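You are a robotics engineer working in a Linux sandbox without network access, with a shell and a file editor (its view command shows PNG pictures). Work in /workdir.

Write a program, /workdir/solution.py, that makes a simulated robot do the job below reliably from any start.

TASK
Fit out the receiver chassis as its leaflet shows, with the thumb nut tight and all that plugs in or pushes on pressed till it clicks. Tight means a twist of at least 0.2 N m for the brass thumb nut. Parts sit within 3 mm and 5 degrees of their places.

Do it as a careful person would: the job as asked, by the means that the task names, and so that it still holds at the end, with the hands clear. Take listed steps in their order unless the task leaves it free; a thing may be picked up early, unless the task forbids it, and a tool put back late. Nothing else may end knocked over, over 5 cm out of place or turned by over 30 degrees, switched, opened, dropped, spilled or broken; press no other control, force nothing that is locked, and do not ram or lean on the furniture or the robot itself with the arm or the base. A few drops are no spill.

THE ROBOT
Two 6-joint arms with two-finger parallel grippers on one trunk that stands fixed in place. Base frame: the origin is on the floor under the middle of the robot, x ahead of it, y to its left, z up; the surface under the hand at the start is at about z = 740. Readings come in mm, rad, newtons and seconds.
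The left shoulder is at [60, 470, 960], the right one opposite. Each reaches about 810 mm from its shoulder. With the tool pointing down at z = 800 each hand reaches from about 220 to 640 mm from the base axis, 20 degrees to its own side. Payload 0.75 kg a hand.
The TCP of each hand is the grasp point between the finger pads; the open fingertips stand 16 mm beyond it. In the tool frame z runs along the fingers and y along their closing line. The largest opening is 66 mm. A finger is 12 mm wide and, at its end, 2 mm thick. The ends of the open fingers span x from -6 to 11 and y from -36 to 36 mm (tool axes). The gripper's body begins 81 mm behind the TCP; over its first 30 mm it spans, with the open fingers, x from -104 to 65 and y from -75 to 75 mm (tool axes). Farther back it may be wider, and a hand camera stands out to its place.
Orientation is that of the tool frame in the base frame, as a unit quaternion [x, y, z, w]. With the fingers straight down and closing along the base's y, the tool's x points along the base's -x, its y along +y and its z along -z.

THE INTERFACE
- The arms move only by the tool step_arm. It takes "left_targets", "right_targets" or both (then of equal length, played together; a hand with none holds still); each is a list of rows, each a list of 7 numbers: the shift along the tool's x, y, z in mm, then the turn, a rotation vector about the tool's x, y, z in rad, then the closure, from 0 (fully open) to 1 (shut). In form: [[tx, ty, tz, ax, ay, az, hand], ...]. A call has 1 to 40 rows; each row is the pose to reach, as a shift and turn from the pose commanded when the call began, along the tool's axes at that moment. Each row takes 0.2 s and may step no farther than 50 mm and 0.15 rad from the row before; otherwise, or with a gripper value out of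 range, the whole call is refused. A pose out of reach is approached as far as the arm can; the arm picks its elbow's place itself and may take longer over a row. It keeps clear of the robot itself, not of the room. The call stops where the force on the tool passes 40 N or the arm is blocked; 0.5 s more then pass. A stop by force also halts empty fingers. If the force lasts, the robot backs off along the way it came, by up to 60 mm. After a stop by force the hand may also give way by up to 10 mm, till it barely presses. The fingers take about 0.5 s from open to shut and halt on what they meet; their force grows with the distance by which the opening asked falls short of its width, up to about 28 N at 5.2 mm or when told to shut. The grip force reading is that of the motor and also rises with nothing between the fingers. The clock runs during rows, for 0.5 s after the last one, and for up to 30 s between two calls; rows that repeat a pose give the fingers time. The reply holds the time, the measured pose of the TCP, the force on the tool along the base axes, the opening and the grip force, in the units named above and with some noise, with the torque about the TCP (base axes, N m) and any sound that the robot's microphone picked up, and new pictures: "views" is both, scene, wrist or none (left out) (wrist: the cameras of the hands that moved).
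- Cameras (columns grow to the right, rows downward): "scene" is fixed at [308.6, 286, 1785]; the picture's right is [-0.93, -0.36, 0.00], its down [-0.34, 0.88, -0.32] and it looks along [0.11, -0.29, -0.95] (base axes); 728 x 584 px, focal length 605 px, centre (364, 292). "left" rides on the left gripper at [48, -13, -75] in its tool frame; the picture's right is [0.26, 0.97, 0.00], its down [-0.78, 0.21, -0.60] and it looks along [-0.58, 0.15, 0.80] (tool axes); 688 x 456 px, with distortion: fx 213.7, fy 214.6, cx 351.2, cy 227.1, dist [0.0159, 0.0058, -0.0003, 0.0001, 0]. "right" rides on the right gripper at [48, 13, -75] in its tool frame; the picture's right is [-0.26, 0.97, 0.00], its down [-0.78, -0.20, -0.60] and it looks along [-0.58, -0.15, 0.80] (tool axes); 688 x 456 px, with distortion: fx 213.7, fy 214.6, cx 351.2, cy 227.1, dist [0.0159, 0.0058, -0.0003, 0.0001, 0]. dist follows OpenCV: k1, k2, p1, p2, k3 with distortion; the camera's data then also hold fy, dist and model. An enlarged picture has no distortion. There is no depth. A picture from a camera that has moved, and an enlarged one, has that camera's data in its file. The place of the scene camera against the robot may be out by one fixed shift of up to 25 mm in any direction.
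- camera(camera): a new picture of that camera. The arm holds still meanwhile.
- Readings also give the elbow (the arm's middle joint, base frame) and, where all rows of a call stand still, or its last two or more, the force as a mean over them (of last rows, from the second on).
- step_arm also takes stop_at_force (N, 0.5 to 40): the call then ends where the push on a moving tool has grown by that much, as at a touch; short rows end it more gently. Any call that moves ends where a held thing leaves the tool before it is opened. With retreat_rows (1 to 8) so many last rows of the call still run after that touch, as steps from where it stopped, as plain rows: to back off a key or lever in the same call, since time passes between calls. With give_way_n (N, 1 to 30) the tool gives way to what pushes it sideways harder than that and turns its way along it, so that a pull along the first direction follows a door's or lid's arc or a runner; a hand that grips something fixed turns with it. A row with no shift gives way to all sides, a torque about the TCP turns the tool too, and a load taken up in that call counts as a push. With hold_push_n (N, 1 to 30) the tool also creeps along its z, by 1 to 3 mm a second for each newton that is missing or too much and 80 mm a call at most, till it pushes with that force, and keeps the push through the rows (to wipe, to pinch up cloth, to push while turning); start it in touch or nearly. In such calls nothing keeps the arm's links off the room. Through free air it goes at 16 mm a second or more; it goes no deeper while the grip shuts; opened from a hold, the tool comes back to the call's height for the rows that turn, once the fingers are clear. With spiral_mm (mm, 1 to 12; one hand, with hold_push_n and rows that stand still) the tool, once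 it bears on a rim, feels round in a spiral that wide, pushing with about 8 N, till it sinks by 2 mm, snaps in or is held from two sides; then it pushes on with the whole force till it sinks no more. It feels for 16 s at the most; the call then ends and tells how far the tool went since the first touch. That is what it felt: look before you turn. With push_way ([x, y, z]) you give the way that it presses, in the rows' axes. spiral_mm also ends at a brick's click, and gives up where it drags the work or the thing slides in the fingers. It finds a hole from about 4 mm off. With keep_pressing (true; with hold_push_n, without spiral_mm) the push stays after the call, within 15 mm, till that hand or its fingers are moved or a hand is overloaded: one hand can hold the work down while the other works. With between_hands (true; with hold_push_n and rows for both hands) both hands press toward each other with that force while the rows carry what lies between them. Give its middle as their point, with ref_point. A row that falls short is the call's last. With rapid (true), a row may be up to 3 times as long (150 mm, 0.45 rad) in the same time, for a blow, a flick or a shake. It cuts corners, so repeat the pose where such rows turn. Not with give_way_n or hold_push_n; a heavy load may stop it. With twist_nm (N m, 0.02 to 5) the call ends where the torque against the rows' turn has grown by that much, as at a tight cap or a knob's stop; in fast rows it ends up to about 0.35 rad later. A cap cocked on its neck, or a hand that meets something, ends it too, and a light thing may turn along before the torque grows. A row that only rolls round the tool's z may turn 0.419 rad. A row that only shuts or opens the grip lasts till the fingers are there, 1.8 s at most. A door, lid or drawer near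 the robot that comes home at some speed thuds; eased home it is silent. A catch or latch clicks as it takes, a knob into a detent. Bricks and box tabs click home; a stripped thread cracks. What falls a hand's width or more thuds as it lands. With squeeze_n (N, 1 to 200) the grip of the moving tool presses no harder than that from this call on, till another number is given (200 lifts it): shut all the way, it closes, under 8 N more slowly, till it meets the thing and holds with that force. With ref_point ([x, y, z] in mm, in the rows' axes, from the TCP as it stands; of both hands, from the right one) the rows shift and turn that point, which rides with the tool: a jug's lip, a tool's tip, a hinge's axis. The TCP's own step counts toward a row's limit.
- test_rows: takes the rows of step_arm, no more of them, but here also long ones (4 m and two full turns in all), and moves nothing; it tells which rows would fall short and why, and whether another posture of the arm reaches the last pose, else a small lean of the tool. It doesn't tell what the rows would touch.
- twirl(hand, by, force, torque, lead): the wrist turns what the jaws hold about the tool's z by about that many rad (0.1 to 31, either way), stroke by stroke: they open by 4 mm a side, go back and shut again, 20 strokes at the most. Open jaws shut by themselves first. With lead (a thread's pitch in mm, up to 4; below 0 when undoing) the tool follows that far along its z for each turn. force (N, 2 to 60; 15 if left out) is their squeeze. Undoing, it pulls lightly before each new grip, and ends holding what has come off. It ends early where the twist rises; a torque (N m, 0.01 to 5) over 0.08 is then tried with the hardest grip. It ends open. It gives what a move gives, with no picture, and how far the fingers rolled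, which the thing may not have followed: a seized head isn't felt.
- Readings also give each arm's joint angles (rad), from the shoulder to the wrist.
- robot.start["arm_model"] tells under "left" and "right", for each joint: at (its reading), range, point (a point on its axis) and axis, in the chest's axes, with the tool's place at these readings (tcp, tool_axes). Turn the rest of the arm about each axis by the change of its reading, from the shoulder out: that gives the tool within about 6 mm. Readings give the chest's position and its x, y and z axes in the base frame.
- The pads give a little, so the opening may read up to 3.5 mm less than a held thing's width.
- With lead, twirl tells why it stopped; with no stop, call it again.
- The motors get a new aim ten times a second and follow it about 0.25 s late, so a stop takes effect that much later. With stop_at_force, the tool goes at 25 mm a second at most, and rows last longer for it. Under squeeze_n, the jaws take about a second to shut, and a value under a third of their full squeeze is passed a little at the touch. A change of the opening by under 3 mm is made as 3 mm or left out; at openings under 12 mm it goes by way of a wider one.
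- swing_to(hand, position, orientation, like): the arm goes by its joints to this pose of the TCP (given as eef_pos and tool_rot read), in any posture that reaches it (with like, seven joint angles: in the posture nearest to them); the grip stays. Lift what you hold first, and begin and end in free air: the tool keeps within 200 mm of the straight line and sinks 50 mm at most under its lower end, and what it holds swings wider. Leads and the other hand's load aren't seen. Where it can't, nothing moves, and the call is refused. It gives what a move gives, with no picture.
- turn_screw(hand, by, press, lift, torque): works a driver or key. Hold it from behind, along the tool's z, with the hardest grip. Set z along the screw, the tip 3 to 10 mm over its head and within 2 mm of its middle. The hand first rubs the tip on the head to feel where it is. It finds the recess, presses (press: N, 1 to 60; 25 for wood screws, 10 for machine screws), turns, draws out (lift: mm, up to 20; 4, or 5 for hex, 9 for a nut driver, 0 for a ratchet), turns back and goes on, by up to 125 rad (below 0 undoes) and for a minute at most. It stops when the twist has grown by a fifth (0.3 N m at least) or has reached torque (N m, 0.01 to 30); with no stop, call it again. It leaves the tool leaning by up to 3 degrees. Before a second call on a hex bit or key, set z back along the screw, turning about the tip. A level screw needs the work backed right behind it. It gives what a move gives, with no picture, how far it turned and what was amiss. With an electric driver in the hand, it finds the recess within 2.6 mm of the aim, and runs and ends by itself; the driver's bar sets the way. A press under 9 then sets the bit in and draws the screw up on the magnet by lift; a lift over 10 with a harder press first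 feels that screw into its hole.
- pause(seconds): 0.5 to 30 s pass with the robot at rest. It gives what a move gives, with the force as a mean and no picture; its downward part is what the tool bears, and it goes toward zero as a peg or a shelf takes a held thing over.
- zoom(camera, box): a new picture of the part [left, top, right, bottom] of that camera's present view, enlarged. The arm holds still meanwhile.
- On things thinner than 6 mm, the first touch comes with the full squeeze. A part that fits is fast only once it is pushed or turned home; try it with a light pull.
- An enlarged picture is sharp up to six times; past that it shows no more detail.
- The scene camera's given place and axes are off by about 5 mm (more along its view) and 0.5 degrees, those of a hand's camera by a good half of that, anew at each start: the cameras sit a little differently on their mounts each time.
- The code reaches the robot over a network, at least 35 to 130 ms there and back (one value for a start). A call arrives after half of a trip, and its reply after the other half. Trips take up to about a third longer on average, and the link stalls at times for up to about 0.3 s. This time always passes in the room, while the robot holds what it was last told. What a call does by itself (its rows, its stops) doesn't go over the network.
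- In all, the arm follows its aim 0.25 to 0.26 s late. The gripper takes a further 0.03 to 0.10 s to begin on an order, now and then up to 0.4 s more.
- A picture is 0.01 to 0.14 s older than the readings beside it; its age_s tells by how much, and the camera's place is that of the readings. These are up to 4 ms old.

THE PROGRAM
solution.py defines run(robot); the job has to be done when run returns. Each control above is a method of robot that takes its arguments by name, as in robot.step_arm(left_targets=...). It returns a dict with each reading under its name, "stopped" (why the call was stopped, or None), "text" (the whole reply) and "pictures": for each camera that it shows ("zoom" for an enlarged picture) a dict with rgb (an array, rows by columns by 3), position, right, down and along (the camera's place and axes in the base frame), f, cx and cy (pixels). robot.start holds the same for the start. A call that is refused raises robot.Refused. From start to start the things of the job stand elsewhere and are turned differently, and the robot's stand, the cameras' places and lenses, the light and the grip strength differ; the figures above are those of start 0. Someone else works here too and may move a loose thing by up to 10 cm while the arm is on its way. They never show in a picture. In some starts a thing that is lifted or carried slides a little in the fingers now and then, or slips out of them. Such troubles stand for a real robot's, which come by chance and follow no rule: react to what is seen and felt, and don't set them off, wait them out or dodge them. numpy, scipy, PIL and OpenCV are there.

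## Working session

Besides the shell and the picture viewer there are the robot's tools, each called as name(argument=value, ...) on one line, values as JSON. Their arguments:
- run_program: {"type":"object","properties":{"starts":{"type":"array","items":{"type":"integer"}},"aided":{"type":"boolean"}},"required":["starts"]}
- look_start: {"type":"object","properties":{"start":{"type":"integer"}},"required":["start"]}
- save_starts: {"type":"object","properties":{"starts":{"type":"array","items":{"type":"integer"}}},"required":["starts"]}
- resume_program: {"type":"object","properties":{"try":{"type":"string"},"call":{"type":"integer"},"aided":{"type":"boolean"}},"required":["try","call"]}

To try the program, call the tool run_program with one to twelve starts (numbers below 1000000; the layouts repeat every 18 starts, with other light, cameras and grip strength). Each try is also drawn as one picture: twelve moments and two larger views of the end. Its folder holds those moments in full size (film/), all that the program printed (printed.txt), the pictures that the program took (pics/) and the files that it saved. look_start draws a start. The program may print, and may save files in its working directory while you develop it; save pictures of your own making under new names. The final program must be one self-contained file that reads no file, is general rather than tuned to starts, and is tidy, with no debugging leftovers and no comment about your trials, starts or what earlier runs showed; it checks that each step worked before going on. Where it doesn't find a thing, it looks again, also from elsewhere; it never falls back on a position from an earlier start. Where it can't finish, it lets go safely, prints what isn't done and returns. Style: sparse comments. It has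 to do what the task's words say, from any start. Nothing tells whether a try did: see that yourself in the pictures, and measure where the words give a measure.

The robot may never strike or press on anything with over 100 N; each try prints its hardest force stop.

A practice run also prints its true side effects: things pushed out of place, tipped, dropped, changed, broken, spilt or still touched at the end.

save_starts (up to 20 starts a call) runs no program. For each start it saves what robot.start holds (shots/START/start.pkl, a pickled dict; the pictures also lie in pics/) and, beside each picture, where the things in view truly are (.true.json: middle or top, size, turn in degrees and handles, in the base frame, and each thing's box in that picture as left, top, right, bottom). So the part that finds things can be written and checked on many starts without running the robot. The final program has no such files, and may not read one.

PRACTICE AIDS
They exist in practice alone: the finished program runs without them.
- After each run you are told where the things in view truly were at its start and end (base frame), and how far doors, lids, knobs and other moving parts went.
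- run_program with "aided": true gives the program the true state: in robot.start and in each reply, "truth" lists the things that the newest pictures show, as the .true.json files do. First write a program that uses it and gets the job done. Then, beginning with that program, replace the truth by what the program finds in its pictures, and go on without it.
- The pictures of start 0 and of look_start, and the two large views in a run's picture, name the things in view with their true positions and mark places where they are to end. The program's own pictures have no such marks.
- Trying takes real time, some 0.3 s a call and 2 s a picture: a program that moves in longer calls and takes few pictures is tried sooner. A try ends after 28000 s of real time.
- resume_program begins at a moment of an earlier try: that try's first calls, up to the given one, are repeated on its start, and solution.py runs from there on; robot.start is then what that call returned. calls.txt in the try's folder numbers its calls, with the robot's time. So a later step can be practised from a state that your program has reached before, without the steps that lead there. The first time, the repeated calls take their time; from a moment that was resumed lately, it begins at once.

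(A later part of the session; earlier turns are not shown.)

```bash
cd /workdir; cat src/i_world.py src/j_plan.py
```

```text
# ---------------------------------------------------------------- what is where

FIRM_HOLD = np.array([0.8, 0.6, 0.6, 0.015, 0.03])
LOOSE_HOLD = np.array([4, 0.6, 4, 0.015, 0.1])
REACHES = (10, 6, 4, 2.5)


def scene_view(robot, scale=3):
    """The scene camera's whole view, pieced together from enlarged pictures."""
    whole = robot.camera(camera="scene")["pictures"]["scene"]
    height, width = whole["rgb"].shape[:2]
    size = (scale * width, scale * height)
    big = dict(whole, rgb=cv2.resize(whole["rgb"], size), fy=None, dist=None, **{k: scale * whole[k] for k in ("f", "cx", "cy")})
    for left, top, _ in grid((0, scale - 1), (0, scale - 1), 1):
        frame = np.array([left * width, top * height, (left + 1) * width, (top + 1) * height]) / scale
        tile = robot.zoom(camera="scene", box=frame.tolist())["pictures"]["zoom"]
        a = big["f"] / tile["f"]
        warp = np.array([[a, 0, big["cx"] - a * (tile["cx"] - 0.5) - 0.5], [0, a, big["cy"] - a * (tile["cy"] - 0.5) - 0.5]])
        cv2.warpAffine(tile["rgb"], warp, size, dst=big["rgb"], flags=cv2.INTER_NEAREST, borderMode=cv2.BORDER_TRANSPARENT)
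    return View(big)


class World:
    def __init__(self, robot):
        self.robot, self.scene_camera = robot, None
        self.chassis = pose((550, 0, TABLE + DECK))
        self.fixed, self.parts, self.ruled_out = chassis_bodies(self.chassis), [], []

    @property
    def aboard(self):
        return self.fixed + [part for part in self.parts if part.seat]

    @property
    def loose(self):
        return [part for part in self.parts if not part.seat]

    @property
    def missing(self):
        kinds = [kind for step in STEPS for kind, _ in step]
        for part in self.parts:
            kinds.remove(part.kind)
        return kinds

    def others(self, part):
        return self.fixed + [body for body in self.parts if body is not part]

    def place_of(self, kind, seat):
        return apply(self.chassis, (*SEATS[seat], levels(kind)[2]))

    def move_chassis(self, place):
        for body in self.aboard:
            body.place = place @ inverse(self.chassis) @ body.place
        self.chassis = place

    def lose(self, part):
        self.parts.remove(part)
        self.ruled_out.append(part)

    def survey(self):
        """Finds the chassis and the loose parts with the scene camera."""
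        view = scene_view(self.robot)
        camera = view.given if self.scene_camera is None else self.scene_camera
        search = Search(view, camera)
        self.move_chassis(search.chassis(self.chassis, self.aboard))
        if self.scene_camera is None:
            self.scene_camera = Fit(view, camera, spreads(25, 0.009), self.fixed, self.fixed, (10, 5, 2.5)).camera
        else:
            self.move_chassis(self.chassis_in(view, camera, FIXED, rough=False)[0])
        search.camera = self.scene_camera
        self.parts = [part for part in self.parts if part.seat or part.hidden]
        self.parts += find_parts(search, self.missing, self.others(None), self.ruled_out, table_places(self.chassis, 3))

    def chassis_in(self, view, camera, spread, rough=True):
        """Where the view shows the chassis, should it have slid on the table, and how well it fits there."""
        G = lever(camera[:3, 3] - self.chassis[:3, 3])
        slide = spreads((5, 5, 0), (0, 0, 0.02))
        spread = spread + G @ slide @ G.T
        start = rough_camera(view, camera, spread, self.aboard) if rough else None
        fit = Fit(view, camera, spread, self.others(None), self.aboard, REACHES, start)
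        return nudged(self.chassis, -slide @ G.T @ np.linalg.solve(spread, gap(fit.camera, camera))), fit.support(self.aboard)

    def look(self, arm, watch=None, doubt=None):
        """Takes a picture with the arm's camera and corrects the arm, what it holds, the chassis and the watched part."""
        view = arm.view()
        expected = camera, spread, _ = arm.expect_camera()
        doubts = {watch: doubt} if watch else {}
        if arm.held:
            arm.held.place, doubts[arm.held] = arm.tool @ arm.grasp, FIRM_HOLD
        bodies = self.others(None)
        wide = np.sqrt(np.trace(spread[3:, 3:])) > 0.02
        start = rough_camera(view, camera, spread, bodies) if wide else None
        fit = Fit(view, camera, spread, bodies, bodies, REACHES, start, doubts, arm.held)
        if not wide and fit.count(self.aboard) > 150 and fit.support(self.aboard) < 0.58:
            place, support = self.chassis_in(view, camera, spread)
            if support > max(fit.support(self.aboard) + 0.08, 0.45):
                self.move_chassis(place)
                fit = Fit(view, camera, spread, bodies, bodies, REACHES, None, doubts, arm.held)
        fit.good = fit.support(self.others(arm.held)) > 0.38
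        if fit.good:
            arm.learn(expected, fit)
            if watch:
                watch.place = fit.places[watch]
        if arm.held:
            self.check_hold(arm, fit)
        return fit

    def check_hold(self, arm, fit):
        """Takes the hold from the picture, and searches more widely where the part has slid in the fingers."""
        part, to_tool = arm.held, arm.mount @ inverse(fit.camera)
        best, arm.hold = fit.support([part]), to_tool @ fit.places[part]
        arm.clearest = max(arm.clearest, best)
        if best < 0.75 * arm.clearest or best < 0.45 or norm(gap(arm.hold, arm.grasp)[:3]) > 3:
            best += 0.06
            for drop, ahead, lean in product((0, 6, 12), (-4, 4), (-0.2, 0, 0.2)):
                pivot = pose((0, 0, part.pivot))
                part.place = inverse(to_tool) @ arm.grasp @ pivot @ pose((ahead, 0, -drop), about_y(lean)) @ inverse(pivot)
                trial = Fit(fit.view, fit.camera, FIXED, self.others(None), [part], REACHES, None, {part: LOOSE_HOLD})
                if trial.support([part]) > best and trial.count([part]) > 0.5 * fit.count([part]):
                    best, arm.hold = trial.support([part]), to_tool @ trial.places[part]
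            arm.grasp = arm.hold
        part.place = arm.tool @ arm.hold


# ---------------------------------------------------------------- planning

PAD = np.array([2.0, 0, 6])      # the point between the pads that a part's axis goes through
TIP = np.array([7.8, 0, 16])     # the lowest corner of the leaning fingers
SPARE = 13.0                     # how much wider than a part the fingers open


# Spots round the chassis over which the hand cameras search.
HUNT = np.array([(x, y, -DECK) for x, y in ((-190, 80), (-180, 250), (-40, 230), (-40, 340), (90, 250), (190, 280),
                                            (-190, -90), (-180, -250), (-40, -220), (-40, -330), (90, -250), (190, -280))])


def skin(corners, pitch):
    """Points all over the surface of a convex solid."""
    corners, points = np.array(corners, float), []
    for a, b, c in corners[ConvexHull(corners).simplices]:
        n = int(np.ceil(2 * max(norm(b - a), norm(c - a), norm(c - b)) / pitch))
        i, j = np.triu_indices(n + 1)
        points.append(a + np.outer(i / n, b - a) + np.outer(1 - j / n, c - a))
    points = np.vstack(points)
    return np.vstack([corners, points[np.unique(np.round(points / pitch), axis=0, return_index=True)[1]]])


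FINGER_SKIN = np.vstack([skin(part, pitch) for part, pitch in zip(FINGER_PARTS, (5, 9))])
PALM_SKIN = np.vstack([skin(box(*sides), 12) for sides in (
    ((-19, 19), (-75, 75), (-97, -71)), ((-37, 27), (-27, 27), (-200, -97)), ((-110, -57), (-25, 25), (-136, -95)))])


def hand_points(arm, opening):
    camera = skin(arm.mount[:3, 3] + [4, 0, -4] + box((-10, 10), (-11, 11), (-10, 10)), 7)
    return np.vstack([PALM_SKIN, camera, *both_fingers(FINGER_SKIN, opening)])


def part_points(part, hold):
    shape, angles = part.outside, np.arange(0, 6.28, 0.35)
    rings = [np.c_[r * np.cos(angles), r * np.sin(angles), np.full(len(angles), z)] for r, z in zip(shape.r, shape.z) if r > 8]
    return apply(hold, np.vstack(rings))


def gaps(points, bodies, most=25.0):
    """How near the points come to the table and to each body."""
    found = np.full(len(bodies) + 1, most)
    found[-1] = min(most, points[:, 2].min() - TABLE)
    middles = np.array([apply(body.place, body.outside.middle) for body in bodies])
    away = np.linalg.norm(np.clip(middles, points.min(0), points.max(0)) - middles, axis=1)
    for n, body in enumerate(bodies):
        if away[n] < body.outside.reach + most:
            found[n] = min(most, body.outside.distance((points - body.foot) @ body.place[:3, :3]).min())
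    return found


def hold_for(tilt, tip):
    """A part's pose in the tool frame, gripped at that tilt with the fingertips so high above its foot."""
    axes = tool_axes(0, tilt)
    below = -(axes @ (TIP - PAD))[2]
    return inverse(pose((tip + below) * UP - axes @ PAD, axes))


def tip_hold(tilt, height):
    """A part's pose in the tool frame, with the fingertips on the middle of its top."""
    axes = tool_axes(0, tilt)
    return inverse(pose(height * UP - axes @ TIP, axes))


def pinched(hold):
    """The hold once the fingers have drawn the part into their middle plane."""
    axis = unit(hold[:3, 2] * [1, 0, 1])
    return pose(hold[:3, 3] * [1, 0, 1], np.c_[np.cross([0, 1, 0], axis), [0, 1, 0], axis])


def tool_for(hold, foot, azimuth):
    """The tool pose that stands a held part upright at foot, with the fingers pointing along the azimuth."""
    axis = hold[:3, 2]
    side = unit(np.cross(axis, UP)) if abs(axis[2]) < 0.995 else unit(np.cross(axis, np.cross([0, 1, 0], axis)))
    axes = about_z(azimuth) @ np.array([np.cross(side, axis), side, axis])
    return pose(foot - axes @ hold[:3, 3], axes)


def strain(q):
    """What speaks against a posture: a straight elbow or wrist, or a joint near its end."""
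    if q is None or q[2] < 0.5 or not 0.24 < q[4] < 2.0 or max(abs(q[3]), abs(q[5])) > 2.7:
        return np.inf
    return 12 * max(0, 0.8 - q[2]) + 14 * max(0, 0.45 - q[4])


def stances(arm, hold, foot, rise, points, bodies):
    """The azimuths from which the arm can come straight down on foot from rise above it, each with its cost, the best first."""
    found = []
    for swerve in np.radians(np.arange(-70, 71, 10)):
        azimuth = arm.bearing(foot) + swerve
        T = tool_for(hold, foot, azimuth)
        cost = strain(arm.joints_for(T)) + 0.3 * strain(arm.joints_for(raised(T, rise))) + 1.5 * abs(swerve)
        if cost < np.inf:
            room = gaps(apply(T, points), bodies)
            if room.min() >= 3:
                found.append((cost + 0.15 * (np.maximum(13 - room, 0) ** 2).sum(), azimuth))
    return sorted(found)


def stroke_span(arm, hold, foot, points, bodies):
    """An unbroken run of azimuths through which the arm can turn a part that stands at foot."""
    azimuths = sorted(azimuth for cost, azimuth in stances(arm, hold, foot, 0, points, bodies)
                      if cost < 6 and abs(azimuth - arm.bearing(foot)) < 0.9)
    return list(max(np.split(azimuths, np.flatnonzero(np.diff(azimuths) > 0.2) + 1), key=len))


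def overlook(arm, spot):
    """A tool pose from which the hand's camera has a good view of a spot on the table, or None."""
    azimuth = arm.bearing(spot)
    for tilt in np.arange(0.1, 0.9, 0.1):
        T = pose(spot + about_z(azimuth) @ [-150 * np.tan(0.8 * tilt), 0, 180], tool_axes(azimuth, tilt))
        if strain(arm.joints_for(T)) < 2:
            return T
    return None


def climb(arm, q, height):
    """Joint angles from q up to the height: straight up as far as the arm reaches, then by the shoulder."""
    path, T = [q], arm.tool_at(q)
    rise = max(height - T[2, 3], 0)
    steps, straight = int(np.ceil(rise / 20)), True
    for k in range(1, steps + 1):
        q = arm.joints_for(raised(T, rise * k / steps), path[-1])
        straight = straight and q is not None and q[2] > 0.4 and abs(q[4]) > 0.15
        path.append(q if straight else path[-1] - np.eye(6)[1] * rise / steps / norm((T[:3, 3] - arm.chain.shoulder)[:2]))
    return path


def route(arm, start, end, points, bodies, margin=14.0):
    """The lowest way up, over and down between two postures that keeps the points clear, or None."""
    def room(q):
        return gaps(apply(arm.tool_at(q), points), bodies).min()

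    A, B = arm.tool_at(start), arm.tool_at(end)
    lowest, at_ends = max(A[2, 3], B[2, 3]), [min(room(q), 8) - 2 for q in (start, end)]
    steps = int(np.ceil(max(norm(gap(A, B)[:3]) / 24, np.abs(end - start).max() / 0.09))) + 1
    for height in np.arange(lowest, max(lowest + 1, 1120), 20):
        up, down = climb(arm, start, height), climb(arm, end, height)
        over = [up[-1] + (down[-1] - up[-1]) * (1 - np.cos(a)) / 2 for a in np.linspace(0, np.pi, steps + 1)]
        if all(room(q) >= margin for q in over):
            return up + over[1:] + down[::-1] if all(room(q) >= least for leg, least in zip((up, down), at_ends) for q in leg) else None
    return None


class Move:
    """How one arm takes a part and where it sets it down."""

    def __init__(self, cost, arm, hold, taking, setting, foot):
        self.cost, self.arm, self.hold, self.taking, self.setting, self.foot = cost, arm, hold, taking, setting, foot
        self.seat = None


def hover_rise(part, hold):
    """How far above the grip the fingertips are clear of the part's top."""
    return part.outside.height - apply(inverse(hold), TIP)[2] + 16


def moves(arms, part, source, target, rise, bodies):
    """All the ways to take the part from source to target in one grip, the best first."""
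    width, tips = GRIPS[part.kind]
    found = []
    for arm in arms:
        points = hand_points(arm, min(width + SPARE, WIDEST))
        for tilt, tip in product(np.radians(np.arange(10, 61, 5)), tips):
            hold = hold_for(tilt, tip)
            setting = stances(arm, hold, target, rise, points, bodies)
            taking = setting and stances(arm, hold, source, hover_rise(part, hold), points, bodies)
            if taking:
                cost = taking[0][0] + setting[0][0] + 4 * abs(tilt - 0.55) + tips.index(tip)
                found.append(Move(cost, arm, hold, taking[0][1], setting[0][1], target))
    return sorted(found, key=lambda move: move.cost)
```

```bash
cd /workdir; cat src/k_job.py
```

```text
# ---------------------------------------------------------------- the job

PARKED = np.array([-1.3, -0.33, 1.9, 0, 1.56, 0])
TRIES = [(0, 0), (0, 0), (-1.1, 0), (1.1, 0), (0, 1.1), (0, -1.1), (0, 0), (-1.5, 1.5), (1.5, -1.5), (1.5, 1.5), (-1.5, -1.5)]
SEATED = np.array([1.5, 1.5, 2, 0.02, 0.02])
TIGHT, FIRM = 0.22, 0.29        # N m on the nut: enough, and aimed at


class Fitter:
    def __init__(self, robot):
        self.robot, self.world = robot, World(robot)
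        self.arms = [Arm(robot, side) for side in ("left", "right")]
        self.busy = None

    def begin(self):
        for arm in self.arms:
            arm.mount = find_mount(View(self.robot.start["pictures"][arm.side]), arm.opening, arm.mount)
            arm.drive(list(np.linspace(arm.q, PARKED, 24)[1:]))
        self.world.survey()
        for arm in self.arms:
            self.calibrate(arm)
        self.hunt()

    def calibrate(self, arm):
        """Looks at the chassis in a few postures, which shows how the arm's readings err."""
        self.use(arm)
        for x, y, z, swerve, tilt in ((-100, 90, 180, 0, 0.2), (-50, 30, 160, 0.45, 0.6), (-80, 150, 150, -0.45, 0.35), (-10, 80, 150, 0, 0.75)):
            point = self.world.chassis[:3, 3] * [1, 0, 1] + [x, y * arm.sign, z]
            self.travel(arm, pose(point, tool_axes(arm.bearing(point) + swerve * arm.sign, tilt)))
            self.world.look(arm)

    def hunt(self):
        """Goes over the table with the hand cameras while parts are missing."""
        world = self.world
        places = table_places(world.chassis, 2.5)
        for spot in apply(world.chassis, HUNT):
            if not world.missing:
                return
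            arm = self.arms[int(spot[1] < 0)]
            target = overlook(arm, spot)
            if target is None:
                continue
            self.use(arm)
            arm.aim_jaws(WIDEST)
            self.travel(arm, target)
            fit = world.look(arm)
            near = places[(np.linalg.norm(places - spot, axis=1) < 150) & fit.view.shows(apply(inverse(fit.camera), places))]
            for part in find_parts(Search(fit.view, fit.camera), world.missing, world.others(None), [], near):
                part.hidden = True
                world.parts.append(part)

    def use(self, arm):
        if self.busy not in (None, arm):
            self.travel(self.busy, self.busy.tool_at(PARKED), views="none")
        self.busy = arm

    def travel(self, arm, target, views="wrist"):
        points = hand_points(arm, max(arm.opening, WIDEST * (1 - arm.closure)))
        if arm.held:
            points = np.vstack([points, part_points(arm.held, arm.hold)])
        end = arm.joints_for(target)
        path = None if end is None else route(arm, arm.q, end, points, self.world.others(arm.held))
        if path is None:
            raise Trouble("there is no clear way")
        arm.drive(path[1:], views=views)

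    def choose(self, kind, seat):
        """Like parts go to their seats in the same order from left to right."""
        filled = [part.seat for part in self.world.parts if part.kind == kind]
        seats = sorted((s for step in STEPS for k, s in step if k == kind and s not in filled), key=lambda s: SEATS[s][1])
        parts = sorted((part for part in self.world.loose if part.kind == kind), key=lambda part: part.foot[1])
        if not parts:
            raise Trouble(f"the {kind} is nowhere to be seen")
        return parts[min(seats.index(seat), len(parts) - 1)]

    def free_spots(self, part, near):
        spots = grid((320, 440), (-240, 240), 20, TABLE)
        return [spot for spot in sorted(spots, key=lambda spot: norm(spot[:2] - near))
                if gaps(spot[None] + 5 * UP, self.world.others(part), 60)[:-1].min() >= 50]

    def plan(self, part, seat):
        """A move to the seat or, where no one grip does it, to a spot on the table from which one does."""
        entry, _, home = levels(part.kind)
        target, bodies = self.world.place_of(part.kind, seat), self.world.others(part)
        direct = moves(self.arms, part, part.foot, target, entry - home + 18, bodies)
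        if direct:
            direct[0].seat = seat
            return direct[0]
        for spot in self.free_spots(part, (370, 0.3 * target[1])):
            relay = moves(self.arms, part, spot, target, entry - home + 18, bodies) and moves(self.arms, part, part.foot, spot, 25, bodies)
            if relay:
                return relay[0]
        raise Trouble(f"no arm can bring the {part.kind} to its place")

    def sight(self, arm, part):
        """Makes sure that the part stands where it was thought to."""
        before = part.foot
        fit = self.world.look(arm, part, standing(3))
        if fit.support([part]) < 0.3:
            self.world.lose(part)
            raise Trouble(f"the {part.kind} isn't where it was")
        if norm(part.foot - before) > 6:
            raise Trouble(f"the {part.kind} has moved")

    def take(self, part, move):
        arm, width = move.arm, GRIPS[part.kind][0]

        def grip(rise):
            return raised(tool_for(move.hold, part.foot, move.taking), rise)

        self.use(arm)
        arm.aim_jaws(width + SPARE)
        rise = hover_rise(part, move.hold)
        self.travel(arm, grip(rise))
        self.sight(arm, part)
        arm.settle(grip(rise), PAD, 2, 5)
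        arm.go(grip(4), pitch=6, views="wrist")
        self.sight(arm, part)
        arm.settle(grip(0), PAD, 1.2, 1.5)
        arm.jaws(0)
        if abs(arm.opening - width + 1.5) > 4:
            raise Trouble(f"the {part.kind} isn't in the fingers")
        arm.hold_on(part)
        arm.go(raised(arm.tool, 25), pitch=8, views="wrist")
        self.world.look(arm)

    def bring(self, part, move, clear):
        """Carries the part till its foot is so far above its place."""
        arm = move.arm
        self.travel(arm, self.aim(part, move, clear + 15))
        for height in (clear, None):
            grasp = arm.grasp
            if not self.world.look(arm).good:
                raise Trouble("the hand's camera doesn't show what it should")
            if norm(gap(arm.grasp, grasp) * [1, 1, 1, 30, 30, 30]) > 3:
                self.restance(part, move, clear)
            if height:
                arm.go(self.aim(part, move, height), pitch=5, views="wrist")

    def aim(self, part, move, height=0.0):
        if move.seat:
            move.foot = self.world.place_of(part.kind, move.seat)
        return tool_for(move.arm.hold, move.foot + height * UP, move.setting)

    def restance(self, part, move, clear):
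        """Chooses the azimuth anew for a part that has slid in the fingers."""
        arm = move.arm
        points = hand_points(arm, min(GRIPS[part.kind][0] + SPARE, WIDEST))
        ways = stances(arm, arm.hold, move.foot, clear + 15, points, self.world.others(part))
        if not ways:
            raise Trouble(f"the {part.kind} has slid in the fingers")
        move.setting = min(ways, key=lambda way: way[0] + 3 * abs(way[1] - move.setting))[1]
        arm.go(self.aim(part, move, clear + 5), pitch=5, views="wrist")

    def let_go(self, arm, seat=None):
        part = arm.held
        part.place, part.seat, part.pivot = arm.tool @ arm.hold, seat, 0.0
        arm.held = None
        arm.jaws(GRIPS[part.kind][0] + SPARE - 2)

    def back_off(self, arm, part):
        """Lifts the open hand off the part and looks at how that stands."""
        top = part.foot[2] + part.outside.height
        arm.drive(climb(arm, arm.q, top + 16 + (arm.tool[:3, 3] - apply(arm.tool, TIP))[2])[1:], views="wrist")
        part.place = pose(self.world.place_of(part.kind, part.seat) if part.seat else (*part.foot[:2], TABLE))
        return self.world.look(arm, part, SEATED if part.seat else standing(3))

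    def set_down(self, part, move):
        arm = move.arm
        self.bring(part, move, 8)
        if arm.lower(self.aim(part, move), arm.hold[:3, 3], -1.5, 3) > 4:
            raise Trouble(f"the {part.kind} doesn't come down on the table")
        self.let_go(arm)
        self.back_off(arm, part)

    def enter(self, part, move):
        """Feels the part into its seat, trying round about where it is held up; tells the tool's pose for it there."""
        arm = move.arm
        entry = levels(part.kind)[0] - levels(part.kind)[2]
        fine = move.seat not in SOCKETS and part.kind != "transformer"
        for offset in TRIES:
            target = nudged(self.aim(part, move), np.r_[offset, 0, 0, 0, 0])
            arm.settle(raised(target, entry + 3), arm.hold[:3, 3], 0.7 if fine else 1.2, 2)
            height = arm.lower(target, arm.hold[:3, 3], entry - 4, 2.5)
            if part.kind == "nut" and entry - 3 <= height < entry + 2:
                height = self.start_nut(part, move, offset)
            if height < entry - 3:
                return target
            arm.go(raised(arm.tool, 7))
            arm.go(self.aim(part, move, entry + 5), views="wrist")
            self.world.look(arm)
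        raise Trouble(f"the {part.kind} doesn't go into its seat")

    def start_nut(self, part, move, offset):
        """Turns the nut on the stud's end under a light push, so that it drops on; tells how high it stands then."""
        arm = move.arm
        foot = np.r_[move.foot[:2] + offset, (arm.tool @ arm.hold)[2, 3] - 0.5]
        span = stroke_span(arm, arm.hold, foot, hand_points(arm, arm.opening), self.world.others(part))
        arm.circle(arm.hold, foot, move.setting, min(span, default=move.setting), push=2.0)
        arm.bear(arm.q, arm.hold[:3, 3], 0)
        return (arm.tool @ arm.hold)[2, 3] - move.foot[2]

    def insert(self, kind, seat):
        part = self.choose(kind, seat)
        move = self.plan(part, seat)
        if not move.seat:
            self.take(part, move)
            self.set_down(part, move)
            move = self.plan(part, seat)
            if not move.seat:
                raise Trouble(f"no arm can bring the {kind} to its place")
        arm, (entry, rest, home) = move.arm, levels(kind)
        self.take(part, move)
        if kind == "nut":
            span = stroke_span(arm, arm.hold, move.foot + (entry - home) * UP, hand_points(arm, arm.opening), self.world.others(part))
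            move.setting = min(max(span, default=move.setting), arm.bearing(move.foot) + 0.6)
        self.bring(part, move, entry - home + 4)
        target = self.enter(part, move)
        arm.clicked = False
        if kind != "nut":
            height = arm.lower(target, arm.hold[:3, 3], rest - home + (0 if seat == "post" else 1), 4)
            if seat != "post":
                arm.press(arm.hold[:3, 3], move.foot[2] - 3, 22)
                height = (arm.tool @ arm.hold)[2, 3] - move.foot[2]
            if height > 5 and not arm.clicked:
                raise Trouble(f"the {kind} sticks on its way down")
        self.let_go(arm, seat)
        part.home = arm.clicked or (seat == "post" and kind != "nut")
        return part

    def press_on_top(self, part):
        """Presses a part home with the fingertips on its top."""
        opening = 24 if part.kind == "screen" else 8
        foot, bodies = self.world.place_of(part.kind, part.seat), self.world.others(part)
        holds = [tip_hold(tilt, part.outside.height) for tilt in np.radians(np.arange(15, 61, 5))]
        ways = [(cost + 3 * np.arccos(-hold[2, 2]), azimuth, hold, arm) for arm in self.arms for hold in holds
                for cost, azimuth in stances(arm, hold, foot, 20, hand_points(arm, opening), bodies)[:1]]
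        if not ways:
            raise Trouble(f"no arm reaches the top of the {part.kind}")
        _, azimuth, hold, arm = min(ways, key=lambda way: way[0])
        self.use(arm)
        arm.aim_jaws(opening)
        self.travel(arm, tool_for(hold, foot + 16 * UP, azimuth))
        self.world.look(arm, part, SEATED)
        target = tool_for(hold, np.r_[part.foot[:2], foot[2]], azimuth)
        arm.settle(raised(target, 9), TIP, 1.2, 3)
        arm.clicked = False
        arm.lower(target, TIP, 0, 3)
        arm.press(TIP, foot[2] + part.outside.height - 7, 32)
        part.home = arm.clicked
        self.check(arm, part)

    def check(self, arm, part):
        """Backs off and makes sure that the part stands in its seat."""
        fit = self.back_off(arm, part)
        place = pose(self.world.place_of(part.kind, part.seat))
        miss = gap(part.place, place)
        part.place, part.doubt = place, standing(1) if part.seat == "post" else None
        if not part.home and fit.support([part]) < 0.25:
            self.world.lose(part)
            raise Trouble(f"the {part.kind} isn't in its seat")
        if part.seat == "post" and (fit.support([part]) < 0.3 or norm(miss[:3]) > 4):
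            self.world.lose(part)
            raise Trouble(f"the {part.kind} doesn't lie on its post")

    def tighten(self, part):
        """Screws the nut down in strokes round the post, the last ones in short steps that watch the torque."""
        world, width = self.world, GRIPS["nut"][0]
        holds = [hold_for(tilt, -2) for tilt in np.radians([35, 40, 30, 45, 50, 55])]
        ways = [(stroke_span(arm, hold, world.place_of("nut", "post"), hand_points(arm, width + SPARE), world.others(part)), hold, arm)
                for arm in self.arms for hold in holds]
        span, hold, arm = max(ways, key=lambda way: len(way[0]))
        if len(span) < 3:
            raise Trouble("no arm can turn the nut")
        first, last = max(span), min(span)
        self.use(arm)
        arm.aim_jaws(width + SPARE)
        if norm(apply(arm.tool, PAD) - part.foot) > 20:
            self.travel(arm, tool_for(hold, part.foot + 30 * UP, first))
            world.look(arm, part, SEATED)
        idle, best, slips, near, now = {}, 0.0, 0, False, None
        for stroke in range(int(60 / (first - last))):
            arm.circle(hold, part.foot + UP, arm.azimuth if now is None else now, first, views="wrist")
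            part.place = pose(np.r_[world.place_of("nut", "post")[:2], part.foot[2]])
            fit = world.look(arm, part, np.array([0.2, 0.2, 1, 0.003, 0.003]))
            if not fit.good or fit.support([part]) < 0.3:
                raise Trouble("the nut isn't to be seen on its post")
            foot = np.r_[world.place_of("nut", "post")[:2], part.foot[2]]
            height = foot[2] - world.place_of("nut", "post")[2]
            arm.settle(tool_for(hold, foot, first), PAD, 1.2, 2)
            arm.jaws(0)
            if abs(arm.opening - width + 1.5) > 4:
                raise Trouble("the nut isn't in the fingers")
            grasp = pinched(inverse(arm.tool) @ pose(foot))
            if near or height < 1 or stroke in (3, 4):
                peak, now = self.feel_stroke(arm, grasp, foot, first, last, idle)
                best, slips = max(best, peak), slips + (now > last and peak > 0.12)
            else:
                near = not arm.circle(grasp, foot, first, last, push=1.5 * (height > 5.5), twist_nm=0.2)
                now = None
                if height > 5.5:
                    arm.bear(arm.q, PAD, 0)
            arm.jaws(width + SPARE)
            if best >= FIRM or slips >= 3:
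                break
        part.home = best >= TIGHT
        self.check(arm, part)
        if not part.home:
            raise Trouble("the nut isn't tight")

    def feel_stroke(self, arm, grasp, foot, first, last, idle):
        """One stroke, ended where the nut is firm or the fingers slip; tells the torque beyond idle running, and the azimuth."""
        azimuths = np.linspace(first, last, int((first - last) / 0.1) + 1)
        peak = 0.0
        for n, (a, b) in enumerate(zip(azimuths, azimuths[1:])):
            arm.circle(grasp, foot, a, b, wait=2)
            moment = arm.moment[2] + np.cross(arm.tool[:3, 3] - foot, arm.force)[2] / 1000
            torque = moment - np.median(idle.get(n, moment if peak < 0.1 and n else 0.08))
            peak = max(peak, torque)
            if peak < 0.1:
                idle.setdefault(n, []).append(moment)
            elif peak >= FIRM or torque < peak - 0.09 or norm((arm.tool @ grasp)[:3, 3] - foot) > 2.5:
                break
        return peak, b

    def fit(self, kind, seat):
        part = next((part for part in self.world.parts if (part.kind, part.seat) == (kind, seat)), None)
        if part is None:
            part = self.insert(kind, seat)
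            if kind != "nut":
                self.check(self.busy, part)
        if kind == "nut" and not part.home:
            self.tighten(part)
        elif not part.home:
            self.press_on_top(part)
        if not part.home:
            raise Trouble(f"the {kind} doesn't click")

    def clear(self):
        """Stands anything held on the table and takes the hand away."""
        arm = self.busy
        if arm is None:
            return
        part = arm.held
        if part and abs(arm.opening - GRIPS[part.kind][0]) > 8:
            arm.held = None
            self.world.parts.remove(part)
        elif part:
            points = hand_points(arm, min(GRIPS[part.kind][0] + SPARE, WIDEST))
            for spot in self.free_spots(part, (370, 0.5 * arm.tool[1, 3])):
                ways = stances(arm, arm.hold, spot, 25, points, self.world.others(part))
                if ways:
                    self.set_down(part, Move(0, arm, arm.hold, None, ways[0][1], spot))
                    break
        elif arm.closure == 1:
            arm.jaws(arm.opening + SPARE)
        arm.drive(climb(arm, arm.q, 940)[1:])
        self.use(None)

    def persist(self, kind, seat, attempts=5):
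        for left in range(attempts - 1, -1, -1):
            try:
                return self.fit(kind, seat)
            except Trouble as trouble:
                print(f"{kind}: {trouble}")
                if not left:
                    raise
                self.clear()
                self.world.survey()
                self.hunt()


def run(robot):
    fitter = Fitter(robot)
    undone = [job for step in STEPS for job in step]
    try:
        fitter.begin()
        while undone:
            fitter.persist(*undone[0])
            undone.pop(0)
    except (Trouble, robot.Refused) as trouble:
        print(f"Stopped: {trouble}. Not done:", ", ".join(f"{kind} ({seat})" for kind, seat in undone))
    try:
        fitter.clear()
    except (Trouble, robot.Refused) as trouble:
        print(f"The hand isn't clear: {trouble}.")
```

```bash
cd /workdir; cat dev/dbg.py dev/x.sh dev/t_scene.py dev/t_all.sh dev/tl.py dev/vl.py dev/lg.sh dev/build.sh
```

```text
# ---- development only
import pickle, time, os, sys, glob, types, builtins
sys.path.insert(0,'/workdir/dev')
np.set_printoptions(precision=1,suppress=True,linewidth=220,floatmode='maxprec')
LOGF=open('log.txt','w'); CALLS=[]; LOOKS=[]; MOVES=[]; VERB=False
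def log(*a):
    builtins.print(f'[{len(CALLS)}]',*a,file=LOGF,flush=True)
def print(*a): builtins.print(*a); log('PRINT',*a)
class Spy:
    def __init__(s,robot): s.r=robot; s.start=robot.start; s.Refused=robot.Refused
    def __getattr__(s,name):
        f=getattr(s.r,name)
        def call(**kw):
            try: r=f(**kw)
            except s.r.Refused as e:
                log('REFUSED',name,e); raise
            CALLS.append((name,kw,{k:v for k,v in r.items() if k!='pictures'}))
            extra=[l for l in r['text'].split('\n') if l.strip() and not l.startswith(('t:','left_','right_','chest','left joints','right joints'))]
            if name not in('zoom','camera') and (r['stopped'] or [l for l in extra if 'picture' not in l.lower()]): log('  *','|'.join(extra)[:160])
            return r
        return call
_look=World.look
def look(self,arm,watch=None,doubt=None,**kw):
    t0=arm.tool; h0=arm.grasp; p0=watch and watch.place; c0=self.chassis
    fit=_look(self,arm,watch,doubt,**kw)
    d=gap(arm.tool,t0)
    s=f'look {arm.side[0]} ov {fit.support(self.others(arm.held)):.2f} ch {fit.support(self.aboard):.2f}/{fit.count(self.aboard)} d {norm(d[:3]):.1f} {norm(d[3:])*1e3:.0f}'
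    if self.chassis is not c0: s+=f' CHASSIS {gap(self.chassis,c0)[[0,1,5]]*[1,1,1e3]}'
    if arm.held:
        p=arm.held; g=gap(inverse(h0)@arm.hold@pose((0,0,p.pivot)),pose((0,0,p.pivot))); s+=f' | held {fit.support([p]):.2f}/{fit.count([p])} {g[:3]} {(g[3:5]*1e3).round()}'+(' REHOLD' if arm.grasp is not h0 else '')
    if watch: s+=f' | {watch.kind} {fit.support([watch]):.2f}/{fit.count([watch])} d {gap(watch.place,p0)[:3]}'
    low=[f'{p.kind} {fit.support([p]):.2f}/{fit.count([p])}' for p in self.loose if p is not watch and p is not arm.held and fit.count([p])>30 and fit.support([p])<.25]
    if low: s+=' LOW '+','.join(low)
    log(s)
    LOOKS.append(dict(call=len(CALLS),pic=max(glob.glob(f'pics/*_{arm.side}.png'),key=lambda f:int(f[5:].split('_')[0]),default=None),side=arm.side,camera=fit.camera,mount=arm.mount,opening=arm.opening,bodies=[(b.kind,b.place.copy()) for b in self.parts],held=arm.held and self.parts.index(arm.held),watch=watch and self.parts.index(watch),good=fit.good,chassis=self.chassis,tool=arm.tool,
      sup=[(b.kind,b.seat,fit.support([b]),fit.count([b]),norm(b.foot-fit.camera[:3,3])) for b in self.parts]))
    return fit
World.look=look
def st(A,tag=''):
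    T=A.tool
    s=f'{tag} F {A.force} op {A.opening:.1f}'
    if A.held: P=T@A.hold; s+=f' foot {P[:3,3]} lean {(P[:2,2]*1e3).round()}'
    else: s+=f' tcp {T[:3,3]}'
    log(s)
def spy(cls,name,f,before=None):
    old=getattr(cls,name)
    def new(self,*a,**k):
        if before: before(self,*a,**k)
        n=len(CALLS); r=old(self,*a,**k)
        if f: f(self,r,len(CALLS)-n,*a,**k)
        return r
    setattr(cls,name,new)
def miss(A,T,p): return apply(A.tool,p)-apply(T,p)
spy(Arm,'settle',lambda A,r,n,T,p,*a,**k: log('  settle',n,miss(A,T,p)))
spy(Arm,'bear',lambda A,r,n,q,p,f,*a,**k: st(A,f'  bear {f}'))
spy(Arm,'jaws',lambda A,r,n,*a,**k: st(A,'  jaws'))
spy(Arm,'lower',lambda A,r,n,T,p,e,s: log(f'  lower ({e:.1f}) n {n}',miss(A,T,p),A.force))
spy(Arm,'nudge',lambda A,r,n,*a,**k: VERB and st(A,'    nudge'))
spy(Fitter,'take',None,lambda J,p,m: log('=====',p.kind,m.seat,m.arm.side,'t%.0f %+.0f %+.0f c%.0f'%(np.degrees(np.arccos(-m.hold[2,2])),np.degrees(m.taking-m.arm.bearing(p.foot)),np.degrees(m.setting-m.arm.bearing(m.foot)),m.cost),p.foot,m.foot))
spy(Fitter,'feel_stroke',lambda J,r,n,A,g,foot,a,b,idle: log('STROKE peak %.2f n %d h %.1f'%(r[0],n,foot[2]-J.world.place_of('nut','post')[2]),' '.join('%d'%(100*c[2][A.side+'_moment'][2]) for c in CALLS[-n:])))
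spy(Fitter,'start_nut',lambda J,r,n,*a: log('STARTNUT %.1f'%r))
spy(Fitter,'press_on_top',None,lambda J,p: log('TOPPRESS',p.kind))
spy(Fitter,'begin',lambda J,r,n: checkpoint(J))
spy(Fitter,'fit',lambda J,r,n,k,s: (log('DONE',k,s,n),checkpoint(J)))
def _sv(W,r,n): log('SURVEY',W.chassis[:2,3],'%.3f'%np.arctan2(W.chassis[1,0],W.chassis[0,0]),'missing',W.missing,'weak',[(p.kind,round(p.worth,2),p.foot[:2].round().tolist()) for p in W.loose if p.worth<.65])
spy(World,'survey',_sv)
spy(Fitter,'hunt',lambda J,r,n: n and log('HUNT',n,'missing',J.world.missing,[(p.kind,round(p.worth,2),p.foot[:2].round().tolist()) for p in J.world.loose if p.hidden]))
_send=Arm.send
def send(A,cmds,*a,**k):
    T0=A.tool; r=_send(A,cmds,*a,**k); f=sys._getframe(1); names=[]
    while f: names.append(f.f_code.co_name); f=f.f_back
    if 'lower' in names and A.held: MOVES.append(('nudge' in names,(A.tool@A.hold-T0@A.hold)[:3,3],(A.tool@A.hold)[:3,3],A.held.kind,A.force))
    return r
Arm.send=send
_run=run
def run(robot):
    try: (main if 'main' in globals() else _run)(Spy(robot))
    finally:
        log('END t',[c[2].get('t') for c in CALLS if c[2].get('t')][-1:],'cpu %.0f'%time.process_time())
        pickle.dump((CALLS,LOOKS),open('log.pkl','wb')); pickle.dump(MOVES,open('moves.pkl','wb'))
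def _mod():
    m=types.ModuleType(__name__); m.__dict__.update(globals()); sys.modules[__name__]=m
def checkpoint(state):
    _mod(); names={id(v):k for k,v in SHAPES.items()}
    class P(pickle.Pickler):
        def persistent_id(s,o):
            if isinstance(o,Spy): return 'robot'
            if isinstance(o,Round) and id(o) in names: return names[id(o)]
            if isinstance(o,dict) and 'pictures' in o and 'text' in o: return 'reply'
    with open(f'cp_{len(CALLS)}.pkl','wb') as f: P(f).dump(state)
def restore(robot,run,call):
    _mod()
    class U(pickle.Unpickler):
        def persistent_load(s,k): return robot if k=='robot' else robot.start if k=='reply' else SHAPES[k]
    CALLS.extend([('none',{},{})]*call)
    return U(open(f'/workdir/runs/{run}/cp_{call}.pkl','rb')).load()
def carry_on(J,most=99):
    for job in [j for s in STEPS for j in s if not any((p.kind,p.seat)==j and p.home for p in J.world.parts)][:most]: J.persist(*job)
    J.clear()
cd /workdir; cat src/*.py > dev/sol.py; cat src/*.py dev/dbg.py dev/$1.py > solution.py; python3 -c "import ast;ast.parse(open('solution.py').read())"
import sys; sys.path.insert(0,'/workdir/dev')
from mfit import *
import time
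NAMES={'ring transformer':'transformer','clamping plate':'plate','brass thumb nut':'nut','small black knob':'black knob','brown tuning knob':'brown knob','cream voltage plug':'voltage plug','red coil':'red coil','yellow coil':'yellow coil','green coil':'green coil','copper coil can':'copper can','big blue capacitor':'capacitor','short clear tube':'short tube','silver screening can':'screen'}
def survey(n,k=3):
    c=mosaic(glob.glob(f'/workdir/runs/00[567]_start{n}')[0])
    if k!=6: c=dict(c,rgb=cv2.resize(c['rgb'],None,fx=k/6,fy=k/6,interpolation=cv2.INTER_AREA),f=c['f']*k/6,cx=c['cx']*k/6,cy=c['cy']*k/6)
    return mview(c)
def rigid(A,B):
    a,b=A.mean(0),B.mean(0); u,_,v=np.linalg.svd((B-b).T@(A-a)); return (A-a)@(u@v).T+b
if __name__=='__main__':
  for n in map(int,sys.argv[1:]):
    v=survey(n); t=time.time()
    S=Search(v,v.given,grid((300,700),(-300,400),10,TABLE))
    ch=S.chassis(); B=chassis_bodies(ch)
    fit=Fit([v],v.given,spreads(25,.009),B,range(len(B)),(10,5,2.5))
    S.camera=fit.camera; t1=time.time()
    found,offers=find_parts(S,[k for st in STEPS for k,_ in st],B,table_places(ch,3))
    T=truth(n); A=[];Bt=[]
    for t_ in T:
        c=[b for b in found if b.kind==NAMES[t_['name']]]
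        b=min(c,key=lambda b:norm(b.foot[:2]-t_['centre'][:2])) if c else None
        if b is None or norm(b.foot[:2]-t_['centre'][:2])>40: print('  MISS',t_['name'],t_['centre'],b and b.foot.round())
        else: A.append(b.foot[:2]);Bt.append(t_['centre'][:2])
    e=np.linalg.norm(rigid(np.array(A),np.array(Bt))-Bt,axis=1)
    low=sorted(found,key=lambda b:b.worth[0])[:2]
    fl=[o for o in offers if all(norm(o[3].foot-b.foot)>8 or b.kind!=o[3].kind for b in found)]; fl=sorted(fl,key=lambda o:-o[0])[:2]
    print(n,ch[:2,3].round(),np.degrees(turn_of(ch[:3,:3])[2]).round(1),'ov %.2f'%fit.overall,len(found),'err %.1f %.1f'%(e.mean(),e.max()),'t %.1f %.1f'%(t1-t,time.time()-t1),[(b.kind,*np.round(b.worth[1:],2).tolist()) for b in low],'false',[(o[3].kind,*np.round(o[1:3],2).tolist()) for o in fl])
    pickle.dump((fit.camera,ch,[(b.kind,b.foot) for b in found]),open(f'/workdir/dev/scene{n}.pkl','wb'))
def aligned(n):
    cam,ch,F=pickle.load(open(f'/workdir/dev/scene{n}.pkl','rb')); T=truth(n); A=[];Bt=[]
    for t in T:
        k=NAMES[t['name']]
        if k in('plate','screen','short tube','nut'): continue
        A.append(min([f for kk,f in F if kk==k],key=lambda f:norm(f[:2]-t['centre'][:2]))[:2]);Bt.append(t['centre'][:2])
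    A=np.array(A);Bt=np.array(Bt);a,b=A.mean(0),Bt.mean(0); u,_,v=np.linalg.svd((A-a).T@(Bt-b)); R=u@v
    return cam,ch,[(NAMES[t['name']],np.r_[R@(np.array(t['centre'][:2])-b)+a,740]) for t in T]+[(k,f) for k,f in F if k in('red tube','yellow tube')]
cd /workdir; sh dev/build.sh; export OMP_NUM_THREADS=1 OPENBLAS_NUM_THREADS=1; (python3 dev/t_scene.py 0 1 2 3 4 5 6 7 8 > /tmp/o1 2>&1 & python3 dev/t_scene.py 9 10 11 12 13 14 15 16 17 > /tmp/o2 2>&1; wait); cat /tmp/o1 /tmp/o2
import numpy as np, cv2, json, glob, pickle, os
from PIL import Image
def loadpic(f):
    d=json.load(open(f[:-4]+'.json')); d={k:(np.array(v) if isinstance(v,list) else v) for k,v in d.items()}
    d['rgb']=np.array(Image.open(f).convert('RGB')); return d
def axes(d):
    R=np.array([d['right'],d['down'],d['along']],float).T
    u,_,v=np.linalg.svd(R); return u@v
def mosaic(run,k=6):
    s=loadpic(sorted(glob.glob(run+'/pics/*_scene.png'))[-1])
    H,W=s['rgb'].shape[:2]
    M=cv2.resize(s['rgb'],(W*k,H*k),interpolation=cv2.INTER_CUBIC)
    f=s['f']*k;cx=s['cx']*k;cy=s['cy']*k
    for fn in sorted(glob.glob(run+'/pics/*_zoom.png')):
        z=loadpic(fn); a=f/z['f']
        # pixel centre convention: index+0.5
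        A=np.array([[a,0,cx-a*z['cx']+.5*a-.5],[0,a,cy-a*z['cy']+.5*a-.5]])
        cv2.warpAffine(z['rgb'],A,(W*k,H*k),dst=M,flags=cv2.INTER_NEAREST if abs(a-1)<2e-3 else cv2.INTER_LINEAR,borderMode=cv2.BORDER_TRANSPARENT)
    return dict(rgb=M,f=f,cx=cx,cy=cy,position=s['position'],R=axes(s))
def proj(c,P):
    d=(np.asarray(P,float)-c['position'])@c['R']
    return np.stack([c['cx']+c['f']*d[...,0]/d[...,2]-.5,c['cy']+c['f']*d[...,1]/d[...,2]-.5],-1)
def back(c,uv,z):
    uv=np.asarray(uv,float)
    d=np.stack([(uv[...,0]+.5-c['cx'])/c['f'],(uv[...,1]+.5-c['cy'])/c['f'],np.ones(uv.shape[:-1])],-1)@c['R'].T
    return c['position']+d*((z-c['position'][2])/d[...,2])[...,None]
def facing(c,p,w,h,res):
    p=np.array(p,float); a=p-c['position'];a/=np.linalg.norm(a)
    r=np.cross(a,[0,0,1.]);r/=np.linalg.norm(r);dn=np.cross(a,r)
    u,v=np.meshgrid((np.arange(int(w/res))-w/res/2)*res,(np.arange(int(h/res))-h/res/2)*res)
    m=proj(c,p+u[...,None]*r+v[...,None]*dn).astype(np.float32)
    return cv2.remap(c['rgb'],m[...,0],m[...,1],cv2.INTER_CUBIC)
def ortho(c,x0,x1,y0,y1,z,res):
    Y,X=np.meshgrid(np.arange(y1,y0,-res),np.arange(x1,x0,-res))
    m=proj(c,np.stack([X,Y,np.full_like(X,z)],-1)).astype(np.float32)
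    return cv2.remap(c['rgb'],m[...,0],m[...,1],cv2.INTER_LINEAR)
def truth(n):
    T={}
    for f in glob.glob(f'/workdir/shots/{n}/pics/*.true.json'):
        for t in json.load(open(f))['things']: T[(t['name'],tuple(t['centre']))]=t
    return list(T.values())
def save(im,f='/workdir/pics/m.png',gain=1):
    Image.fromarray(np.clip(im.astype(float)*gain,0,255).astype(np.uint8)).save(f)
# view logged looks: vl.py run cols scale [-o overlay] [-c crop l,t,r,b] call...
import sys; sys.path.insert(0,'/workdir/dev')
from mfit import *
from mont import mont
a=sys.argv[1:]; over='-o' in a; a=[x for x in a if x!='-o']; crop=None
if '-c' in a: i=a.index('-c'); crop=list(map(int,a[i+1].split(','))); a=a[:i]+a[i+2:]
run='/workdir/runs/'+a[0]; cols=int(a[1]); sc=float(a[2])
C,L=pickle.load(open(run+'/log.pkl','rb')); ims=[]
for c in map(int,a[3:]):
    e=[l for l in L if l['call']<=c][-1]; v=View(loadpic(run+'/'+e['pic'])); hide_fingers(v,e['mount'],e['opening'])
    B=chassis_bodies(e['chassis'])+[Body(k,SHAPES[k],p) for k,p in e['bodies']]
    if over: im=draw(v,e['camera'],B,sc=sc,gain=1.4)[0]
    else: im=cv2.resize(np.clip(loadpic(run+'/'+e['pic'])['rgb']*1.4,0,255).astype(np.uint8),None,fx=sc,fy=sc,interpolation=cv2.INTER_CUBIC)
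    if crop: im=im[int(crop[1]*sc):int(crop[3]*sc),int(crop[0]*sc):int(crop[2]*sc)].copy()
    cv2.putText(im,str(e['call']),(4,24),0,.7,(0,255,0),2); ims.append(im)
mont(ims,'/workdir/pics/m.png',cols,1,1,False)
d=$(ls -d /workdir/runs/$1* | tail -1); sed 's/ sd \[[^]]*\]//; s/  */ /g; s/\[ /[/g; s/ \]/]/g' $d/log.txt; tail -n 6 $d/printed.txt
cd /workdir; cat src/*.py > dev/sol.py
```

```bash
cd /workdir; cat dev/mfit.py dev/mont.py
```

```text
# dev: bundle fit of chassis model over scene mosaics
import sys; sys.path.insert(0,'/workdir/dev')
from tl import *
from sol import *
def mview(c,scale=1):
    R=c['R']; return View(dict(rgb=c['rgb'],f=c['f'],cx=c['cx'],cy=c['cy'],position=c['position'],right=R[:,0],down=R[:,1],along=R[:,2]))
def draw(view,camera,bodies,chosen=None,sc=1,gain=1.3,spacing=5,meas=None):
    o=Outline(view,camera,bodies,range(len(bodies)) if chosen is None else chosen,spacing)
    im=np.clip(view.rgb*gain,0,255).astype(np.uint8)
    if sc!=1: im=cv2.resize(im,None,fx=sc,fy=sc,interpolation=cv2.INTER_CUBIC)
    px=view.pixels(apply(inverse(camera),o.world(bodies)))
    for p,s in zip((px+.5)*sc-.5,o.step): cv2.circle(im,(int(p[0]*16),int(p[1]*16)),12,(0,255,255) if s.any() else (255,0,255),-1,cv2.LINE_AA,4)
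    return im,px
def camfit(view,camera,bodies,chosen,reaches):
    for reach in reaches:
        o=Outline(view,camera,bodies,chosen)
        for it in range(3):
            X=o.world(bodies); P=apply(inverse(camera),X); px=view.pixels(P)
            r,w=o.measure(px,reach)
            g=np.einsum('ni,nij->nj',o.normal,view.slopes(P))@camera[:3,:3].T
            J=-np.c_[g,np.cross(X-camera[:3,3],g)]
            d=np.zeros(6)
            for k in range(5):
                W=w/(1+((r-J@d)/(reach/3))**2)**2
                d=np.linalg.solve(J.T@(J*W[:,None])+1e-6*np.eye(6),J.T@(W*r))
            camera=nudged(camera,d)
    return camera,o,r-J@d,w,g
import sys
from PIL import Image, ImageDraw
def mont(files,out,cols=3,scale=1.0,gain=1.0,label=True):
    ims=[Image.open(f).convert('RGB') if isinstance(f,str) else Image.fromarray(f) for f in files]
    w=int(max(i.width for i in ims)*scale);h=int(max(i.height for i in ims)*scale)
    W=Image.new('RGB',(w*cols,h*((len(ims)+cols-1)//cols)))
    for k,i in enumerate(ims):
        i=i.resize((int(i.width*scale),int(i.height*scale)),Image.LANCZOS)
        if gain!=1: i=i.point(lambda v:min(255,int(v*gain)))
        if label: ImageDraw.Draw(i).text((3,3),files[k].split('/')[-1] if isinstance(files[k],str) else str(k),fill=(0,255,255))
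        W.paste(i,(w*(k%cols),h*(k//cols)))
    W.save(out)
if __name__=='__main__':
    mont(sys.argv[4:],'/workdir/pics/m.png',int(sys.argv[1]),float(sys.argv[2]),float(sys.argv[3]))
```

run_program(starts=[0])

```text
start 0: the program ran to its end; ended at 256 s after 134 calls; force stops 0; side effects: none; picture: runs/027_start0/film.png
truly, at the start (base frame, mm): ring transformer middle [380.0, 247.0, 754.0], turned -77.0 degrees; clamping plate middle [361.0, 328.0, 746.0], turned -119.0 degrees; brass thumb nut middle [405.0, 131.0, 747.0], turned -73.0 degrees; small black knob middle [395.0, -87.0, 749.0], turned -129.0 degrees; small black knob middle [368.0, -219.0, 749.0], turned -116.0 degrees; brown tuning knob middle [398.0, -280.0, 749.0], turned -107.0 degrees; cream voltage plug middle [450.0, 277.0, 758.0], turned -56.0 degrees; red coil middle [518.0, -191.0, 769.0], turned -52.0 degrees; yellow coil middle [577.0, -276.0, 769.0], turned -33.0 degrees; green coil middle [496.0, -270.0, 769.0], turned 38.0 degrees; copper coil can middle [577.0, -201.0, 775.0], turned 66.0 degrees; copper coil can middle [587.0, 350.0, 775.0], turned 85.0 degrees; big blue capacitor middle [577.0, 241.0, 778.0], turned 127.0 degrees; short clear tube middle [642.0, 248.0, 778.0], turned 168.0 degrees; short clear tube middle [644.0, -218.0, 778.0], turned -155.0 degrees; silver screening can middle [704.0, -206.0, 781.0], turned -94.0 degrees
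truly, at the end (base frame, mm): ring transformer middle [603.0, 135.0, 801.0], turned -24.0 degrees; clamping plate middle [603.0, 135.0, 821.0], turned -84.0 degrees; brass thumb nut middle [603.0, 135.0, 841.0], turned -68.0 degrees; small black knob middle [395.0, -87.0, 749.0], turned -129.0 degrees; small black knob middle [368.0, -219.0, 749.0], turned -116.0 degrees; brown tuning knob middle [398.0, -280.0, 749.0], turned -107.0 degrees; cream voltage plug middle [450.0, 277.0, 758.0], turned -56.0 degrees; red coil middle [518.0, -191.0, 769.0], turned -52.0 degrees; yellow coil middle [577.0, -276.0, 769.0], turned -33.0 degrees; green coil middle [496.0, -270.0, 769.0], turned 38.0 degrees; copper coil can middle [577.0, -201.0, 775.0], turned 66.0 degrees; copper coil can middle [587.0, 350.0, 775.0], turned 85.0 degrees; big blue capacitor middle [577.0, 241.0, 778.0], turned 127.0 degrees; short clear tube middle [642.0, 248.0, 778.0], turned 168.0 degrees; short clear tube middle [644.0, -218.0, 778.0], turned -155.0 degrees; silver screening can middle [704.0, -206.0, 781.0], turned -94.0 degrees
nut: no arm can turn the nut
nut: no arm can turn the nut
nut: no arm can turn the nut
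nut: no arm can turn the nut
nut: no arm can turn the nut
Stopped: no arm can turn the nut. Not done: nut (post), black knob (volume), black knob (tone), brown knob (tuning), voltage plug (volts), green coil (short), yellow coil (medium), red coil (long), capacitor (32uF), copper can (IF2), copper can (IF1), short tube (EF1), short tube (EF2), screen (EF1), screen (EF2), tall tube (EL3), yellow tube (AZ1), red tube (ECH3)
```

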